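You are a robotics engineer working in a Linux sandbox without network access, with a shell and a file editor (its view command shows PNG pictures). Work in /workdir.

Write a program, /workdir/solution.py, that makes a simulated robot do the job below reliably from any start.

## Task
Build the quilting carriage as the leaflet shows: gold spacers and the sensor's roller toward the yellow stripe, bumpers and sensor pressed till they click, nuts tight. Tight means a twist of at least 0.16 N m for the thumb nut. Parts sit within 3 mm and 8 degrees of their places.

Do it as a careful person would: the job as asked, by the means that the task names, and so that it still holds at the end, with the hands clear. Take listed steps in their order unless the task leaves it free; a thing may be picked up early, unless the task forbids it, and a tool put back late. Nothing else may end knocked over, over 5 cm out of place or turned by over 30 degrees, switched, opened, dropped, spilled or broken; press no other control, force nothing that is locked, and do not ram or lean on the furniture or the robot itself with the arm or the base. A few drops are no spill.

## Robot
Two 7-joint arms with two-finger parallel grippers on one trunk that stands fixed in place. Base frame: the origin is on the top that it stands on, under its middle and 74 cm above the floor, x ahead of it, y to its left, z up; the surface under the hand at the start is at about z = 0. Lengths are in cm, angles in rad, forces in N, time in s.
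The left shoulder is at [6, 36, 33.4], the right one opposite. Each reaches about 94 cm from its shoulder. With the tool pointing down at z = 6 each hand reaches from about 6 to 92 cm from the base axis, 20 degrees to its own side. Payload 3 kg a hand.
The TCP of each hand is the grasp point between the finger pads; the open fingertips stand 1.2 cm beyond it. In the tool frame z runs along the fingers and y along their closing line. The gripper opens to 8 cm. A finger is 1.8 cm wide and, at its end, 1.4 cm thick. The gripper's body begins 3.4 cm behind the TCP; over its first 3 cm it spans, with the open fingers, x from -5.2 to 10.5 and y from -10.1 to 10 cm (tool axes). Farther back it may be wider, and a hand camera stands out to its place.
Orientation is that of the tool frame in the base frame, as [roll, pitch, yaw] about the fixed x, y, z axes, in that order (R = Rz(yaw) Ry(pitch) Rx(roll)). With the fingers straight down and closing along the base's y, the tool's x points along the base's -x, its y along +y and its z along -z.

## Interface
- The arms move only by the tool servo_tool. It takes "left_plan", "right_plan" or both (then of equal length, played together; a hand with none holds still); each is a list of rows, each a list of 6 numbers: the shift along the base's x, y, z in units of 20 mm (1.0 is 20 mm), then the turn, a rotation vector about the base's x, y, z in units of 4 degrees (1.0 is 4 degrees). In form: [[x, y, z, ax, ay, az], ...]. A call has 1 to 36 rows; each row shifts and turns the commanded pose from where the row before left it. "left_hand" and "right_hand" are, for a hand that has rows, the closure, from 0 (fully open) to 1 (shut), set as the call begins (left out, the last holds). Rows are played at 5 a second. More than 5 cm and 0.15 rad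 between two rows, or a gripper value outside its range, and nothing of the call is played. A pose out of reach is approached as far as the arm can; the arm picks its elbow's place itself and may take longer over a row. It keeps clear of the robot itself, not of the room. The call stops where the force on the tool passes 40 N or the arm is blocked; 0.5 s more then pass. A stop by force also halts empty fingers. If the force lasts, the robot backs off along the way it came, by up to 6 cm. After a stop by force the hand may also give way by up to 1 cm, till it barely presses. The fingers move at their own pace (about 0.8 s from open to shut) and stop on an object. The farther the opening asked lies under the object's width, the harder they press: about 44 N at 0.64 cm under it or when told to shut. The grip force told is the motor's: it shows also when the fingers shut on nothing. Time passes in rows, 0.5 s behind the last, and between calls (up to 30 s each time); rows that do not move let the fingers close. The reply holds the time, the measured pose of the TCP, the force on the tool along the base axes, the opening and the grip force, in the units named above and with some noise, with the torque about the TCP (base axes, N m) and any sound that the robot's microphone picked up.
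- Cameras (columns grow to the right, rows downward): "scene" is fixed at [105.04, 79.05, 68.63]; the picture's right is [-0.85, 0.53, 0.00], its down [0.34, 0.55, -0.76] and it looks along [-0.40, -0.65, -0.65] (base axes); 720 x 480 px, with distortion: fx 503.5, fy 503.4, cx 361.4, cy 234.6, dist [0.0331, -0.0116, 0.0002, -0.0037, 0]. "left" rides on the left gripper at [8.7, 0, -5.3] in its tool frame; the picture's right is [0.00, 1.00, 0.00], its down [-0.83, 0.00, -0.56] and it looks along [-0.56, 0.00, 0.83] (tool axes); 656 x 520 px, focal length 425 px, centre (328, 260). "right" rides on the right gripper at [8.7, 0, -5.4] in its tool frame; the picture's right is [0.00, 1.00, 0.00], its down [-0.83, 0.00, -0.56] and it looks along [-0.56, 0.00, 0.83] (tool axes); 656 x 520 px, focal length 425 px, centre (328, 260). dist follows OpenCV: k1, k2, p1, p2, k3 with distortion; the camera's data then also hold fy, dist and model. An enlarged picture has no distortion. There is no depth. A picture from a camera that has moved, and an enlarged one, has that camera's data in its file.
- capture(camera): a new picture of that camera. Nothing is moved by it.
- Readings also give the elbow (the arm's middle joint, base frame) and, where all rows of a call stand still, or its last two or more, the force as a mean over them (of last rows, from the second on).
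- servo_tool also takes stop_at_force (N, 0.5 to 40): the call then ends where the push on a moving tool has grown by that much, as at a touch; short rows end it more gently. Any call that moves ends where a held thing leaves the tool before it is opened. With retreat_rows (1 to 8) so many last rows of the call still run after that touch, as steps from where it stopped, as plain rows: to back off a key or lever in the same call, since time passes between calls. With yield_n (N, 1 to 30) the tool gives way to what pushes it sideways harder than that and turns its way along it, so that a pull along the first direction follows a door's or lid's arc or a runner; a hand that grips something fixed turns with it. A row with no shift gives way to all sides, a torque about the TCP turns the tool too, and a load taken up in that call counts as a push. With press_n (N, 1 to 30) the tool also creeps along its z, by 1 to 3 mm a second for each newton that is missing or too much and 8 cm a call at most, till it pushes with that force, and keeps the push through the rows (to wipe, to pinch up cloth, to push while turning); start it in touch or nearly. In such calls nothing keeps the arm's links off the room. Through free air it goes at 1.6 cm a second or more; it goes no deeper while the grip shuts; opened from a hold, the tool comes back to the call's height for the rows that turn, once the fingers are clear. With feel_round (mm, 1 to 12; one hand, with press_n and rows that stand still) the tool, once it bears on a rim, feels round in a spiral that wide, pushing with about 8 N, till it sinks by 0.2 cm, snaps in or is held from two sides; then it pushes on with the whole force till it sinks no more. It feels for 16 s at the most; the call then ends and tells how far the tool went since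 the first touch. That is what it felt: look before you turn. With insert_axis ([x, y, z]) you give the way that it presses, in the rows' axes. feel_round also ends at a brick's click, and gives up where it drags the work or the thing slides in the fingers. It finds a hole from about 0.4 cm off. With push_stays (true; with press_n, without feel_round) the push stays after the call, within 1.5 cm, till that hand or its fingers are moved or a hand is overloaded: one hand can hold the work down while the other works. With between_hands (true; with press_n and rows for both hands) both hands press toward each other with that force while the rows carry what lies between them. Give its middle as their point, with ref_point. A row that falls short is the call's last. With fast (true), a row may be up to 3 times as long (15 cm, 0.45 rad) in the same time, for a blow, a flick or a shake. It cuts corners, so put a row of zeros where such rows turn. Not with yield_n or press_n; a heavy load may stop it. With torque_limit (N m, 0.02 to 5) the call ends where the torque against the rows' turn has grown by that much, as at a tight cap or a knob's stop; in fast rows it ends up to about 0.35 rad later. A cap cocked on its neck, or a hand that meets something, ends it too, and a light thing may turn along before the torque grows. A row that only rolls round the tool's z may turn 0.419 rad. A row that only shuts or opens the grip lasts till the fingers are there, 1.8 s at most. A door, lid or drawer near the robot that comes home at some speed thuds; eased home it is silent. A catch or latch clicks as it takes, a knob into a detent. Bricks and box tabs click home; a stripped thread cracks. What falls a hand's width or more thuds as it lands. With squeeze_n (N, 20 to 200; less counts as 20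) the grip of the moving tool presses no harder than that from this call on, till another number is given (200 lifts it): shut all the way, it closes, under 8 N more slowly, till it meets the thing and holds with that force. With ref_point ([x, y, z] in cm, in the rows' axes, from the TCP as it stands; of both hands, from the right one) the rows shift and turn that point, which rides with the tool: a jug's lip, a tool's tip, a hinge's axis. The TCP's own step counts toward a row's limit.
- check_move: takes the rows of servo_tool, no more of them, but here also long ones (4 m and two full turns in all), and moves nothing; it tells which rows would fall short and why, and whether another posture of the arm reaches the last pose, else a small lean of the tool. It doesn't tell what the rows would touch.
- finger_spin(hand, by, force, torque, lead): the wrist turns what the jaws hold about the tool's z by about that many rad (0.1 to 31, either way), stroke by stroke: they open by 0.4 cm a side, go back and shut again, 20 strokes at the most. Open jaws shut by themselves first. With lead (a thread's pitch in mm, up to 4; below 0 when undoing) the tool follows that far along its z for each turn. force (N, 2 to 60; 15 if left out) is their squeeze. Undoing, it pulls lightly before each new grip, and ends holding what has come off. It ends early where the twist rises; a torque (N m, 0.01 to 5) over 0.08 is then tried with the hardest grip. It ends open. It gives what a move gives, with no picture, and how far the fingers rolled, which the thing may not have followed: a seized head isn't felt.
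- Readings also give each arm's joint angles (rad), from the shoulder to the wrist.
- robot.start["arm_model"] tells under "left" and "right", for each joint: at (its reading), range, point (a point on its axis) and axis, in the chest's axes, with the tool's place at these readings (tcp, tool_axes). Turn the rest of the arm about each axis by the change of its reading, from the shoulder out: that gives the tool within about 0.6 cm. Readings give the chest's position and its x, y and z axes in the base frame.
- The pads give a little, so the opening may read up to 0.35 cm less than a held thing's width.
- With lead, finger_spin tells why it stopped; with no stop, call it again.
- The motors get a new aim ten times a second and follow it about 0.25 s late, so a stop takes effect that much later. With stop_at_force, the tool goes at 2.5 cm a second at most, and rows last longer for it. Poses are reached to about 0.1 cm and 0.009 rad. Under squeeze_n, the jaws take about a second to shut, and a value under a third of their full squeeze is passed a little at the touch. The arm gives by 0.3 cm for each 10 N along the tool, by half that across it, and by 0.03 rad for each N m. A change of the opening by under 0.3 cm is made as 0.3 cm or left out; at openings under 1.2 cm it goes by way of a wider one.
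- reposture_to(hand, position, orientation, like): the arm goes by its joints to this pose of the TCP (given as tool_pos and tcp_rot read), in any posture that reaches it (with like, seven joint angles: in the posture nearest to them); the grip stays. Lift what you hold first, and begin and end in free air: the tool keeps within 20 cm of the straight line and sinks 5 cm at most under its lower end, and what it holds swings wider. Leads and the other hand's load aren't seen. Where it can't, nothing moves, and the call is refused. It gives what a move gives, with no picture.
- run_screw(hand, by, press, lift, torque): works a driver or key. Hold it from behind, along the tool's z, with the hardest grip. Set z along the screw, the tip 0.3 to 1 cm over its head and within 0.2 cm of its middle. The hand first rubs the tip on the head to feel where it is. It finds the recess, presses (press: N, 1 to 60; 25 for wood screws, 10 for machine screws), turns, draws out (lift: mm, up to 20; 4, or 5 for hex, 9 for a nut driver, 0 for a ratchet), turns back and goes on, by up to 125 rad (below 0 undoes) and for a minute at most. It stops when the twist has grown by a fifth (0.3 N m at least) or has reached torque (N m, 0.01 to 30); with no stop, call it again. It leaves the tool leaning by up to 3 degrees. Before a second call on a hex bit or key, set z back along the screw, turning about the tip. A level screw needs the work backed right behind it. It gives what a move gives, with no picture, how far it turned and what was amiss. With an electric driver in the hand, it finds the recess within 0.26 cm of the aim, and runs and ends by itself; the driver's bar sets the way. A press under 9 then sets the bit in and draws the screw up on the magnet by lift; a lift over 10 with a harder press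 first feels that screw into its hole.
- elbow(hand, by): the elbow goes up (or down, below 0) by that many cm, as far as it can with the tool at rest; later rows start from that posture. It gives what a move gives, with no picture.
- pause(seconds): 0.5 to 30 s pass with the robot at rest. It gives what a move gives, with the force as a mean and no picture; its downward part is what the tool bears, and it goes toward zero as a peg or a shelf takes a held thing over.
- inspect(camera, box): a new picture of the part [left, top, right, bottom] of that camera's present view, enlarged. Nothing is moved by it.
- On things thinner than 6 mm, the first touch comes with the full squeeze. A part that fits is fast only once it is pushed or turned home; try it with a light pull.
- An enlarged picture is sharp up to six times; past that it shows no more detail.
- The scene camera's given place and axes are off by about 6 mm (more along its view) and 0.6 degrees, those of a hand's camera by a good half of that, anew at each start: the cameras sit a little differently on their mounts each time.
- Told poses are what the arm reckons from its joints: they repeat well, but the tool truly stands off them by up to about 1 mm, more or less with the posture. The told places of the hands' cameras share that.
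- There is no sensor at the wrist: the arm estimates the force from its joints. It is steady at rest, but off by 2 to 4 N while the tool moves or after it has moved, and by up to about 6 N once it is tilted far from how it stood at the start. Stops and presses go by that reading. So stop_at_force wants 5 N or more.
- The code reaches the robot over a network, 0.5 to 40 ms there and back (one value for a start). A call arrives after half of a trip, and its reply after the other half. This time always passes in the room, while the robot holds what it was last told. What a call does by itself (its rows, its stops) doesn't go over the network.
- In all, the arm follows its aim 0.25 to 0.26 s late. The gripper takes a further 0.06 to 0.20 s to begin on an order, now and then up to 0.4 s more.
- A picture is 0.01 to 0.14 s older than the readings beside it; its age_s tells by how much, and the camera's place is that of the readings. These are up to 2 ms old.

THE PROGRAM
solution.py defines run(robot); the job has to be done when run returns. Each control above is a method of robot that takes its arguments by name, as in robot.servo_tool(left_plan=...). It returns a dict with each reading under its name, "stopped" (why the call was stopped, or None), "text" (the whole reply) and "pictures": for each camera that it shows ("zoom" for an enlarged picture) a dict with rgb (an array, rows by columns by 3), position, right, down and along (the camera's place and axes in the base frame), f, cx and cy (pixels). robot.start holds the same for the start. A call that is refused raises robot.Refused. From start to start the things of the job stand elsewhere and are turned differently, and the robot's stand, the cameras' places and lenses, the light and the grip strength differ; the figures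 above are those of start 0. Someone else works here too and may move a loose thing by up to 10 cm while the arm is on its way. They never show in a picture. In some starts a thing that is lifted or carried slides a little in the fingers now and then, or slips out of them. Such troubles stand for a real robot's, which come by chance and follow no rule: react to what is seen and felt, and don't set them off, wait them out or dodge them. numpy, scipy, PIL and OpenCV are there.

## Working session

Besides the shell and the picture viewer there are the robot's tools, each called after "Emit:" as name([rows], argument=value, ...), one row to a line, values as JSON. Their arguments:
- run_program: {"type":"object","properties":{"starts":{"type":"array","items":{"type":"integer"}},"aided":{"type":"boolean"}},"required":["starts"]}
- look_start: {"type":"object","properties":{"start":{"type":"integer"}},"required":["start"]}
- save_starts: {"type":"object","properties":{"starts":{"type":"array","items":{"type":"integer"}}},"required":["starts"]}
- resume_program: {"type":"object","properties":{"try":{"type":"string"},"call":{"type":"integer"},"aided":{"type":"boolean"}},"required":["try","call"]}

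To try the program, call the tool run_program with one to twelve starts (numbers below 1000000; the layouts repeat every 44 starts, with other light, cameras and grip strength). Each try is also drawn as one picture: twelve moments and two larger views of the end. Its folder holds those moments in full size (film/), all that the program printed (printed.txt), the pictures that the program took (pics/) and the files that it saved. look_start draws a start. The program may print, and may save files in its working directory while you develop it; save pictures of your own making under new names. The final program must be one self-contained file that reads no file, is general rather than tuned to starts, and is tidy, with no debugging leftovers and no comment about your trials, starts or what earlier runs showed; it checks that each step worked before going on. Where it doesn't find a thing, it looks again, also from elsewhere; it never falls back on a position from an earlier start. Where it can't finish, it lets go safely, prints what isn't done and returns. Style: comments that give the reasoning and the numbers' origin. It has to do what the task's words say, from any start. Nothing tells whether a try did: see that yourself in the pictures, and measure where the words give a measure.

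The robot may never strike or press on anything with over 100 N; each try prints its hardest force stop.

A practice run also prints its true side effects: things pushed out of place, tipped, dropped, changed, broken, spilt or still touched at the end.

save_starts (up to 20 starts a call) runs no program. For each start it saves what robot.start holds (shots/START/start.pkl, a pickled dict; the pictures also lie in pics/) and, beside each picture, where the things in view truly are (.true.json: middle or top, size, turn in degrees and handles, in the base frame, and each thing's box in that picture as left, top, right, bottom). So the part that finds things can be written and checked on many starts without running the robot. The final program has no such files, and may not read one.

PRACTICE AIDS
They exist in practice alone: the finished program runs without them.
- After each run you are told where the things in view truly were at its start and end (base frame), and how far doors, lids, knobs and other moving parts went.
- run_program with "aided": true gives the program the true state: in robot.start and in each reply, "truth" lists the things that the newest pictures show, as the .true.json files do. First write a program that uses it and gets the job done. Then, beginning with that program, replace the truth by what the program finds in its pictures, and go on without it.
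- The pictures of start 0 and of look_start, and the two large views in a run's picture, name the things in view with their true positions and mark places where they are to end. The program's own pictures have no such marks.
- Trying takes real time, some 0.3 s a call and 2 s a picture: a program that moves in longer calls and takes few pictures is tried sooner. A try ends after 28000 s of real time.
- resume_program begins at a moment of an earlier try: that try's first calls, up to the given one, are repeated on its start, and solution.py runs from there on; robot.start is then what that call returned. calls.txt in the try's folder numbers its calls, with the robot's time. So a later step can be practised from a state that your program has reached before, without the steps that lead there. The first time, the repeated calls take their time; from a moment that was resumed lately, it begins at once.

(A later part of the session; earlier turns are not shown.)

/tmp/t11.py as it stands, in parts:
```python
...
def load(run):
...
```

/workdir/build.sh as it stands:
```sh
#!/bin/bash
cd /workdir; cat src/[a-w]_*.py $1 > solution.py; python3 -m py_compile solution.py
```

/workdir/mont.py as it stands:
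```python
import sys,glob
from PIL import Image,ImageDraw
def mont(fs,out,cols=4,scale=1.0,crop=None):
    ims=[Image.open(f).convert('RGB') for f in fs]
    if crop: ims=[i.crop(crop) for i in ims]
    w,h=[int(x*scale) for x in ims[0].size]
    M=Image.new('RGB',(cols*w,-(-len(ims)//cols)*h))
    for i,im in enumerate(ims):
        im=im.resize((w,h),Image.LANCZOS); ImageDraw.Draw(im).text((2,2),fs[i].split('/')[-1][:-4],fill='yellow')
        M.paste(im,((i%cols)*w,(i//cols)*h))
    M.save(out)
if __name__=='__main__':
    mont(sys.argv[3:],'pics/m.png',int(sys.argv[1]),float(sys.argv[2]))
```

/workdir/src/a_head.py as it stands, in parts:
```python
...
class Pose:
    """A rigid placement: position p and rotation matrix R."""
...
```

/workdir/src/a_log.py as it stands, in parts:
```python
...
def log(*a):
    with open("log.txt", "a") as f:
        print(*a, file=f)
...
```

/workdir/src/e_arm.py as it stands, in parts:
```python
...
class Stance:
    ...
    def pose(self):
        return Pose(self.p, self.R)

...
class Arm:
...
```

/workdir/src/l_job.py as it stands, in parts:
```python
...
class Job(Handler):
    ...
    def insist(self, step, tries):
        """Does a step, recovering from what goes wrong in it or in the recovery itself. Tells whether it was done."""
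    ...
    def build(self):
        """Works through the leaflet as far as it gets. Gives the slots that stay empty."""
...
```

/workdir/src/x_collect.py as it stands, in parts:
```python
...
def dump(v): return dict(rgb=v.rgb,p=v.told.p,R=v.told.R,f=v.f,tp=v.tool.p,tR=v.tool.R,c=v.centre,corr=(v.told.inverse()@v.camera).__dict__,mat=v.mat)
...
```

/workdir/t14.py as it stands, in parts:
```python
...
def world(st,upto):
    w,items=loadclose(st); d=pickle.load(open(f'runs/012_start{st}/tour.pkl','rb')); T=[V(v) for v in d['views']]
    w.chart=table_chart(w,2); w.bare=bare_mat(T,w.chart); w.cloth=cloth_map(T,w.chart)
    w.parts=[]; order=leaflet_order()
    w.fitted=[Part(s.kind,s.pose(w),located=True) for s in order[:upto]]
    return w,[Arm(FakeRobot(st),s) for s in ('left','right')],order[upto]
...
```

```bash
cd /workdir && sed -n 340,412p runs/035_start271/calls.txt | tr '\n' ';'; python - <<'EOF'
import json,glob
for n in (340,350,353,360,369,379,384,388,404,408):
    f=glob.glob(f'runs/035_start271/pics/{n}_*.json')[0]; j=json.load(open(f)); print(n,{k:j[k] for k in ('position','along') if k in j})
EOF
grep -n -A45 "===== wheel at (-5.5, 7.5)" runs/036_start271/log.txt | cut -c1-230 | head -70
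```

```text
340 417.8 s servo_tool;341 418.9 s servo_tool;342 418.9 s inspect;343 419.1 s check_move;344 423.4 s servo_tool;345 423.4 s check_move;346 428.1 s servo_tool;347 428.1 s inspect;348 428.9 s check_move;349 430.2 s servo_tool;350 430.2 s check_move;351 430.2 s inspect;352 432.2 s servo_tool;353 433.1 s servo_tool;354 434.8 s servo_tool;355 436.6 s servo_tool;356 437.9 s servo_tool;357 439.2 s servo_tool;358 439.2 s check_move;359 441.1 s servo_tool;360 444.3 s servo_tool;361 445.2 s servo_tool;362 446.5 s servo_tool;363 447.6 s servo_tool;364 447.7 s check_move;365 449.0 s servo_tool;366 449.0 s inspect;367 449.3 s check_move;368 450.6 s servo_tool;369 450.6 s check_move;370 450.6 s inspect;371 452.2 s servo_tool;372 453.1 s servo_tool;373 454.8 s servo_tool;374 456.2 s servo_tool;375 457.5 s servo_tool;376 458.8 s servo_tool;377 458.9 s check_move;378 461.2 s servo_tool;379 461.2 s inspect;380 462.9 s servo_tool;381 463.9 s servo_tool;382 464.8 s servo_tool;383 467.1 s servo_tool;384 468.8 s servo_tool;385 470.1 s servo_tool;386 471.4 s servo_tool;387 472.5 s servo_tool;388 472.5 s inspect;389 472.8 s check_move;390 475.7 s servo_tool;391 475.7 s inspect;392 477.3 s check_move;393 482.5 s servo_tool;394 482.6 s check_move;395 487.7 s servo_tool;396 489.4 s reposture_to;397 489.5 s check_move;398 493.2 s servo_tool;399 493.2 s inspect;400 493.6 s check_move;401 495.0 s servo_tool;402 495.0 s check_move;403 495.0 s inspect;404 496.6 s servo_tool;405 497.5 s servo_tool;406 499.2 s servo_tool;407 500.6 s servo_tool;408 501.9 s servo_tool;409 503.2 s servo_tool;410 503.2 s check_move;411 507.4 s servo_tool;412 507.4 s inspect;340 {'position': [59.19, 6.49, 13.98], 'along': [-0.5624, -0.0059, -0.8268]}
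350 {'position': [59.13, 6.49, 12.88], 'along': [-0.564, -0.0025, -0.8258]}
353 {'position': [77.35, -3.55, 19.87], 'along': [-0.4097, 0.0028, -0.9122]}
360 {'position': [63.46, -5.84, 11.71], 'along': [0.5435, 0.1456, -0.8268]}
369 {'position': [53.23, 19.09, 15.01], 'along': [0.5441, 0.1459, -0.8262]}
379 {'position': [52.93, 19.23, 13.9], 'along': [0.5429, 0.1464, -0.8269]}
384 {'position': [62.53, -10.64, 20.41], 'along': [0.381, -0.1413, -0.9138]}
388 {'position': [60.53, -12.67, 14.82], 'along': [0.329, 0.001, -0.9443]}
404 {'position': [54.3, -10.1, 19.93], 'along': [0.4161, -0.001, -0.9093]}
408 {'position': [51.23, -10.01, 12.7], 'along': [0.5584, -0.0042, -0.8296]}
705:===== wheel at (-5.5, 7.5) on the plate 527.0 772
706-   r 12  [ 37.21 -10.64  12.12] miss [0.06 0.01 0.05] gap 5.71 q3 0.5 sag 0  
707-      Q right [np.float64(0.11), np.float64(0.171), np.float64(0.48), np.float64(2.466), np.float64(0.209), np.float64(0.902), np.float64(0.438)] elbow [18.1, -30.8, 63.29] yaw 0
708-look wheel 1.47 [ 32.24 -10.54   0.79] 0 1
709-    [v049]
710-plan right [ 32.15 -10.39   1.71] 120 -25.0 6.0 0.48  (array([51.5 , -9.96,  2.56]), 150, -25.0, 0, None) 777
711-   r 29  [ 32.21 -10.51   6.73] miss [ 0.06 -0.12  0.03] gap 5.99 q3 1.1 sag 4  
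712-      Q right [np.float64(-0.702), np.float64(0.515), np.float64(1.122), np.float64(2.834), np.float64(-0.201), np.float64(0.136), np.float64(-1.513)] elbow [25.1, -42.4, 59.17] yaw -240
713-look wheel 1.3 [ 32.27 -10.57   0.82] 0 1
714-    [v050]
715-   r 3  [ 32.17 -10.34   4.29] miss [-0.01  0.07 -0.04] gap 5.99 q3 0.9 sag 4  
716-      Q right [np.float64(-0.534), np.float64(0.557), np.float64(0.948), np.float64(2.808), np.float64(-0.216), np.float64(0.065), np.float64(-1.524)] elbow [27.3, -40.78, 57.7] yaw -240
717-   r 2  [ 32.14 -10.44   3.69] miss [-0.04 -0.03  0.06] gap 5.99 q3 0.9 sag 4  
718-      Q right [np.float64(-0.503), np.float64(0.571), np.float64(0.911), np.float64(2.801), np.float64(-0.223), np.float64(0.052), np.float64(-1.534)] elbow [27.79, -40.5, 57.3] yaw -240
719-   r 6 {'stop_at_force': 6.0} [ 32.21 -10.43   1.74] miss [ 0.03 -0.02  0.01] gap 5.99 q3 0.8 sag 4  
720-      Q right [np.float64(-0.398), np.float64(0.614), np.float64(0.801), np.float64(2.777), np.float64(-0.229), np.float64(-0.002), np.float64(-1.541)] elbow [29.39, -39.39, 55.9] yaw -240
721-   r 1  [ 32.2  -10.43   1.74] miss [ 0.02 -0.02  0.01] gap 4.72 q3 0.8 sag 4  
722-      Q right [np.float64(-0.398), np.float64(0.614), np.float64(0.801), np.float64(2.777), np.float64(-0.229), np.float64(-0.002), np.float64(-1.541)] elbow [29.39, -39.39, 55.9] yaw -240
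723-   r 4  [ 32.25 -10.44   2.86] miss [ 0.07 -0.03 -0.07] gap 4.72 q3 0.9 sag 4  
724-      Q right [np.float64(-0.457), np.float64(0.588), np.float64(0.862), np.float64(2.791), np.float64(-0.229), np.float64(0.028), np.float64(-1.531)] elbow [28.51, -40.1, 56.71] yaw -240
725-   r 4  [ 32.12 -10.4    5.41] miss [-0.06  0.01 -0.02] gap 4.72 q3 1.0 sag 4  
726-      Q right [np.float64(-0.607), np.float64(0.538), np.float64(1.023), np.float64(2.822), np.float64(-0.223), np.float64(0.094), np.float64(-1.506)] elbow [26.31, -41.5, 58.4] yaw -240
727-   r 12  [ 51.54 -10.     5.57] miss [ 0.04 -0.04  0.01] gap 4.72 q3 0.9 sag 6  
728-      Q right [np.float64(-0.501), np.float64(0.85), np.float64(0.922), np.float64(2.087), np.float64(-0.435), np.float64(0.84), np.float64(-1.944)] elbow [32.92, -43.2, 50.49] yaw -210
729-ELBOW right 0.42973081228402066 [0.066, 0.562, 0.367, 2.1, 0.216, 0.794, -2.388]
730-   r 13 {'stop_at_force': 6.0} [51.5  -9.96  2.55] miss [-0.    0.   -0.01] gap 4.72 q3 0.4 sag 0  
731-      Q right [np.float64(0.075), np.float64(0.635), np.float64(0.356), np.float64(2.082), np.float64(0.201), np.float64(0.742), np.float64(-2.391)] elbow [30.7, -31.29, 54.3] yaw -210
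732-   r 1  [51.49 -9.96  2.56] miss [-0.01  0.    0.  ] gap 5.71 q3 0.4 sag 0  
733-      Q right [np.float64(0.077), np.float64(0.632), np.float64(0.356), np.float64(2.087), np.float64(0.197), np.float64(0.73), np.float64(-2.389)] elbow [30.58, -31.21, 54.3] yaw -210
734-   r 4  [51.47 -9.91  4.05] miss [-0.03  0.05 -0.01] gap 5.71 q3 0.4 sag 0  
735-      Q right [np.float64(0.07), np.float64(0.597), np.float64(0.365), np.float64(2.098), np.float64(0.202), np.float64(0.754), np.float64(-2.384)] elbow [29.89, -31.39, 55.2] yaw -210
736-   r 3  [ 51.53 -10.01   7.59] miss [ 0.03 -0.05  0.03] gap 5.71 q3 0.4 sag 0  
737-      Q right [np.float64(0.045), np.float64(0.518), np.float64(0.387), np.float64(2.108), np.float64(0.218), np.float64(0.829), np.float64(-2.377)] elbow [28.1, -31.9, 57.12] yaw -210
738-   r 8  [49.83 -9.36 13.2 ] miss [0.01 0.02 0.03] gap 5.71 q3 0.2 sag 0  
739-      Q right [np.float64(0.351), np.float64(0.216), np.float64(0.188), np.float64(2.419), np.float64(-0.422), np.float64(0.424), np.float64(-1.885)] elbow [19.3, -29.51, 62.5] yaw -200
740-look wheel 1.32 [ 51.52 -10.05   1.6 ] 0 1
741-    [v051]
742-plan right [ 51.52 -10.05   2.26] 150 0.0 6.0 0.19  None 817
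743-   r 4  [ 51.49 -10.02   7.22] miss [-0.03  0.03 -0.03] gap 6.01 q3 0.2 sag 0  
744-      Q right [np.float64(0.26), np.float64(0.414), np.float64(0.236), np.float64(2.299), np.float64(-0.225), np.float64(0.456), np.float64(-1.934)] elbow [24.93, -28.99, 59.09] yaw -210
745-look wheel 1.31 [ 51.53 -10.05   1.6 ] 0 1
746-    [v052]
747-   r 3  [ 51.57 -10.14   4.89] miss [ 0.04 -0.09  0.03] gap 6.01 q3 0.2 sag 0  
748-      Q right [np.float64(0.291), np.float64(0.471), np.float64(0.195), np.float64(2.29), np.float64(-0.225), np.float64(0.396), np.float64(-1.946)] elbow [26.19, -28.3, 57.91] yaw -210
749-   r 2  [ 51.53 -10.02   4.19] miss [0.   0.03 0.03] gap 6.01 q3 0.2 sag 0  
750-      Q right [np.float64(0.3), np.float64(0.49), np.float64(0.19), np.float64(2.283), np.float64(-0.234), np.float64(0.384), np.float64(-1.937)] elbow [26.61, -28.01, 57.5] yaw -210
```

```bash
cd /workdir && sed -n 412,470p runs/035_start271/calls.txt | tr '\n' ';'; cat > solution.py <<'EOF'
def run(robot):
    print(robot.start["text"])
    robot.capture(camera="scene")
    robot.inspect(camera="scene", box=[330, 0, 630, 200])
    robot.capture(camera="right")
    robot.capture(camera="left")
EOF
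```

```text
412 507.4 s inspect;413 509.1 s servo_tool;414 510.0 s servo_tool;415 510.9 s servo_tool;416 513.2 s servo_tool;417 515.0 s servo_tool;418 515.9 s servo_tool;419 517.2 s servo_tool;420 518.3 s servo_tool;421 518.3 s inspect;422 518.5 s check_move;423 522.1 s servo_tool;424 522.1 s inspect;425 523.5 s check_move;426 529.1 s servo_tool;427 530.0 s servo_tool;428 530.9 s servo_tool;429 531.0 s check_move;430 535.9 s servo_tool;431 537.5 s reposture_to;432 537.6 s check_move;433 541.9 s servo_tool;434 541.9 s inspect;435 543.3 s check_move;436 549.1 s servo_tool;437 549.1 s check_move;438 549.1 s inspect;439 550.5 s servo_tool;440 551.4 s servo_tool;441 553.1 s servo_tool;442 554.5 s servo_tool;443 555.8 s servo_tool;444 557.1 s servo_tool;445 557.1 s check_move;446 560.2 s servo_tool;447 563.4 s servo_tool;448 564.3 s servo_tool;449 565.6 s servo_tool;450 566.7 s servo_tool;451 566.8 s check_move;452 568.5 s servo_tool;453 568.5 s inspect;454 568.9 s check_move;455 570.2 s servo_tool;456 570.2 s check_move;457 570.2 s inspect;458 571.8 s servo_tool;459 572.7 s servo_tool;460 574.4 s servo_tool;461 575.8 s servo_tool;462 577.1 s servo_tool;463 578.4 s servo_tool;464 578.5 s check_move;465 580.8 s servo_tool;466 580.8 s inspect;467 582.4 s servo_tool;468 583.3 s servo_tool;469 584.2 s servo_tool;470 586.5 s servo_tool;
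```

Emit:
resume_program(try="035_start271", call=393)

```text
start 271: the program ran to its end; ended at 483 s after 4 calls; force stops 0; side effects: none; picture: runs/037_start271/film.png
truly, at the start (base frame, cm): carriage plate middle [56.0, 14.0, 2.5], turned 90.0 degrees; hexagonal spacer middle [42.2, 5.0, 0.6], turned 154.0 degrees; steel washer middle [64.4, 34.5, 2.2], turned 90.0 degrees; grooved wheel middle [51.0, -21.0, 1.6], turned 90.0 degrees; hexagonal spacer middle [71.3, 13.5, 0.6], turned 57.0 degrees; grooved wheel middle [32.3, -10.5, 0.8], turned 154.0 degrees; steel washer middle [58.8, 34.5, 2.2], turned 90.0 degrees; round spacer middle [41.8, 16.9, 0.6], turned -50.0 degrees; steel washer middle [53.2, 34.5, 2.2], turned 90.0 degrees; grooved wheel middle [71.8, -3.5, 0.8], turned 148.0 degrees; round spacer middle [40.0, 10.0, 0.6], turned 134.0 degrees; grooved wheel middle [67.8, -12.6, 1.6], turned 133.0 degrees; steel washer middle [47.6, 34.5, 2.2], turned 90.0 degrees; thumb nut middle [42.1, 33.8, 0.8], turned 137.0 degrees; stitch sensor middle [50.9, 47.3, 2.2], turned 90.0 degrees; thumb nut middle [58.8, 40.3, 2.0], turned 90.0 degrees
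truly, at the end (base frame, cm): carriage plate middle [55.9, 14.1, 2.5], turned 90.0 degrees; steel washer middle [64.4, 34.5, 2.2], turned 90.0 degrees; grooved wheel middle [51.0, -21.0, 1.6], turned 90.0 degrees; hexagonal spacer middle [61.4, 21.6, 1.6], turned 58.0 degrees; grooved wheel middle [32.3, -10.5, 0.8], turned 154.0 degrees; steel washer middle [58.8, 34.5, 2.2], turned 90.0 degrees; round spacer middle [50.4, 21.5, 1.6], turned -53.0 degrees; steel washer middle [53.2, 34.4, 2.2], turned 90.0 degrees; grooved wheel middle [61.4, 21.5, 3.0], turned 148.0 degrees; round spacer middle [50.3, 6.6, 1.6], turned 134.0 degrees; grooved wheel middle [61.4, 6.5, 3.0], turned 135.0 degrees; steel washer middle [47.6, 34.4, 2.2], turned 90.0 degrees; thumb nut middle [42.1, 33.8, 0.8], turned 137.0 degrees; stitch sensor middle [57.0, 14.0, 2.0], turned 90.0 degrees; thumb nut middle [58.8, 40.3, 2.0], turned 90.0 degrees; thumb nut middle [53.2, 40.2, 2.0], turned 90.0 degrees
time_s: 482.5
left_tool_pos: [39.03, 58.04, 33.93]
left_tcp_rot: [3.136, 0.0, -2.798]
left_ft_force: [0.1, -0.3, 0.6]
left_moment: [-0.05, -0.11, -0.05]
left_finger_gap: 5.71
left_gripper_force: 0.0
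left_joint angles: [-0.614, -0.468, 0.026, 2.525, 0.007, 1.082, -0.25]
left_elbow: [0.51, 31.79, 65.32]
right_tool_pos: [32.92, -10.09, 8.55]
right_tcp_rot: [-3.128, 0.269, -1.573]
right_ft_force: [-1.0, 1.0, -0.9]
right_moment: [-0.09, -0.2, -0.07]
right_finger_gap: 5.99
right_gripper_force: 0.0
right_joint angles: [-0.206, 0.18, 1.051, 2.831, 0.878, 0.019, -1.625]
right_elbow: [17.0, -30.98, 63.8]
right joints allow a turn about the tool's z of: [3.84, -3.665]
the right forearm leant on something, up to 163 N
chest position: [0.0, -0.01, 33.42]
chest axes: [[1.0, 0.0001, 0.0], [-0.0001, 1.0, 0.0], [0.0, 0.0, 1.0]]
hardest press of base, trunk or arm so far: 150 N
stops so far: 1
stopped in row 24 (right hand): the arm was blocked (forearm on something outside); the commanded pose is now the measured one
```

```bash
cd /workdir && ls runs/037_start271/pics; grep -rl "leant\|hardest press" runs/*/printed.txt runs/*/log.txt; python mont.py 2 1.0 runs/037_start271/pics/*.png; python - <<'EOF'
import pickle,glob
m,c=pickle.load(open('runs/036_start271/model.pkl','rb'))
import pprint; pprint.pprint(m,width=200); print(c)
EOF
```

```text
434_scene.json
434_scene.png
435_zoom.json
435_zoom.png
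436_right.json
436_right.png
437_left.json
437_left.png
runs/037_start271/printed.txt
runs/015_start25/log.txt
{'left': {'at': [-0.31189, -0.36652, -0.00855, 2.5138, -0.00314, 0.99658, -0.31922],
          'axis': [[0.0, 0.0, -1.0], [-0.3068, 0.9518, 0.0], [0.3411, 0.11, -0.9336], [-0.3144, 0.9493, -0.0031], [-0.7965, -0.262, 0.545], [-0.3128, 0.9498, -0.0004], [0.002, 0.0011, 1.0]],
          'point': [[6.0, 36.0, 0.0], [6.0, 36.0, 0.0], [-4.78, 32.52, 29.5], [2.53, 34.95, 32.46], [37.37, 46.45, 18.45], [37.37, 46.45, 18.45], [45.71, 49.19, 7.73]],
          'range': [[-2.86234, 2.86234], [-1.72788, 1.72788], [-2.86234, 2.86234], [0.10472, 3.03687], [-2.86234, 2.86234], [-0.57596, 3.12414], [-3.64774, 2.07694]],
          'slides': [False, False, False, False, False, False, False],
          'tcp': [45.69, 49.18, -2.27],
          'tool_axes': [[-1.0, 0.0011, 0.002], [0.0011, 1.0, -0.0011], [-0.002, -0.0011, -1.0]]},
 'right': {'at': [0.57491, 0.16005, 0.0843, 1.96123, -0.01484, 1.02154, 0.66497],
           'axis': [[0.0, 0.0, 1.0], [-0.5437, 0.8393, 0.0], [0.1338, 0.0867, 0.9872], [-0.6115, 0.7911, 0.0134], [0.6702, 0.5269, -0.5227], [-0.6177, 0.7864, 0.0008], [-0.0011, 0.0001, -1.0]],
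           'point': [[6.0, -36.0, 0.0], [6.0, -36.0, 0.0], [10.23, -33.26, 31.2], [16.66, -28.27, 29.89], [45.87, -5.47, 16.85], [45.87, -5.47, 16.85], [52.77, -0.03, 6.14]],
           'range': [[-2.86234, 2.86234], [-1.72788, 1.72788], [-2.86234, 2.86234], [0.10472, 3.03687], [-2.86234, 2.86234], [-0.57596, 3.12414], [-3.64774, 2.07694]],
           'slides': [False, False, False, False, False, False, False],
           'tcp': [52.76, -0.03, -3.86],
           'tool_axes': [[-1.0, -0.0008, 0.0011], [-0.0008, 1.0, 0.0001], [-0.0011, 0.0001, -1.0]]}}
[0.0, -0.01, 33.42]
```

View /workdir/pics/m.png

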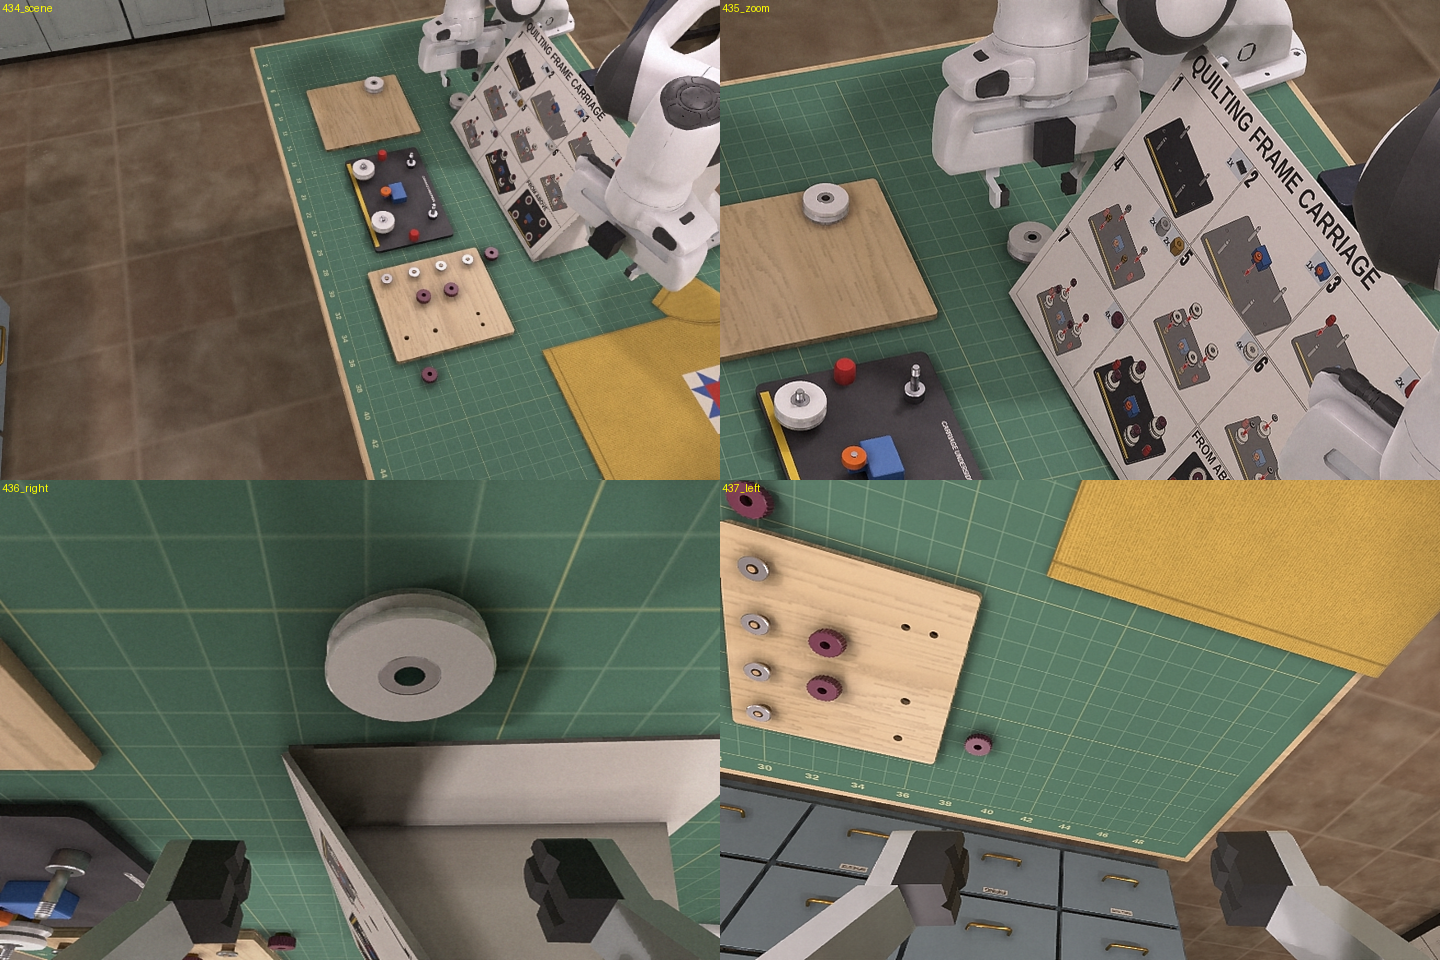

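```bash
cd /workdir && grep -n "leant\|hardest press" runs/015_start25/log.txt | cut -c1-300 | head -5; cat > src/x_rec.py <<'EOF'


def record(robot, job):
    import pickle
    records = []
    read0, play0 = Arm.read, Arm.play
    def read1(arm, reply):
        read0(arm, reply)
        odd = [l for l in reply["text"].split("\n") if "leant" in l or "touch" in l and "stopped" not in l]
        if odd:
            log("ODD", odd, arm.joints)
            print("ODD", odd, reply["time_s"])
    def play1(arm, poses, opening=None, **options):
        before, aim = list(arm.joints), arm.aim
        try:
            return play0(arm, poses, opening, **options)
        finally:
            L = job.world.leaflet if job.world else Pose()
            records.append(dict(side=arm.side, q0=before, q1=list(arm.joints), poses=[(p.p - arm.bias, p.R) for p in [aim] + poses], options=options,
                                stopped=arm.reply["stopped"], t=arm.reply["time_s"], leaflet=(L.p, L.R), pose=(arm.pose.p - arm.bias, arm.pose.R)))
    Arm.read, Arm.play = read1, play1
    def finish():
        pickle.dump(dict(model=robot.start["arm_model"], chest=robot.start["chest position"], records=records), open("rec.pkl", "wb"))
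        text = robot.pause(seconds=0.5)["text"]
        print("END", [l for l in text.split("\n") if "so far" in l])
    return finish


def run(robot):
    job = Job(robot)
    job.todo = job.todo[:11]
    import builtins
    globals()["print"] = lambda *a, **k: None if a and str(a[0]).startswith("fitted") else builtins.print(*a, **k)
    finish = record(robot, job)
    job.build()
    job.insist(job.withdraw, 2)
    finish()
    print("LEFT", len(job.todo))
EOF
./build.sh src/x_rec.py && python - <<'EOF'
import pickle,sys
sys.path.insert(0,'.')
import solution as S
st=pickle.load(open('shots/7/start.pkl','rb'))
print(st.keys())
print(st['text'])
EOF
```

```text
377:(['the left tool went since the first touch: [-0.22, -0.05, -0.32]', 'hardest press of base, trunk or arm so far: 45 N', 'stops so far: 7', 'stopped in row 3 (left hand): it sank and bears again, or is held from two sides; the commanded pose is now the measured one'], ['stopped', 'the left tool 
dict_keys(['stopped', 'text', 'time_s', 'left_tool_pos', 'left_tcp_rot', 'left_ft_force', 'left_moment', 'left_finger_gap', 'left_gripper_force', 'left_joint angles', 'left_elbow', 'right_tool_pos', 'right_tcp_rot', 'right_ft_force', 'right_moment', 'right_finger_gap', 'right_gripper_force', 'right_joint angles', 'right_elbow', 'chest position', 'chest axes', 'pictures', 'arm_model'])
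time_s: 0.0
left_tool_pos: [39.07, 48.13, 23.94]
left_tcp_rot: [3.142, 0.0, -3.141]
left_ft_force: [0.0, 0.0, 0.0]
left_moment: [0.0, 0.0, 0.0]
left_finger_gap: 8.01
left_gripper_force: 0.1
left_joint angles: [-0.389, -0.471, 0.042, 2.806, 0.026, 0.806, -0.37]
left_elbow: [-0.39, 33.0, 65.29]
right_tool_pos: [59.02, 5.28, 28.31]
right_tcp_rot: [-3.142, 0.0, -3.14]
right_ft_force: [0.0, 0.0, 0.0]
right_moment: [0.0, 0.0, 0.0]
right_finger_gap: 8.01
right_gripper_force: 0.1
right_joint angles: [0.592, 0.419, 0.082, 1.62, -0.038, 1.103, 0.682]
right_elbow: [22.5, -24.11, 58.9]
chest position: [0.01, 0.0, 33.4]
chest axes: [[1.0, 0.0004, 0.0], [-0.0004, 1.0, 0.0], [0.0, 0.0, 1.0]]
```

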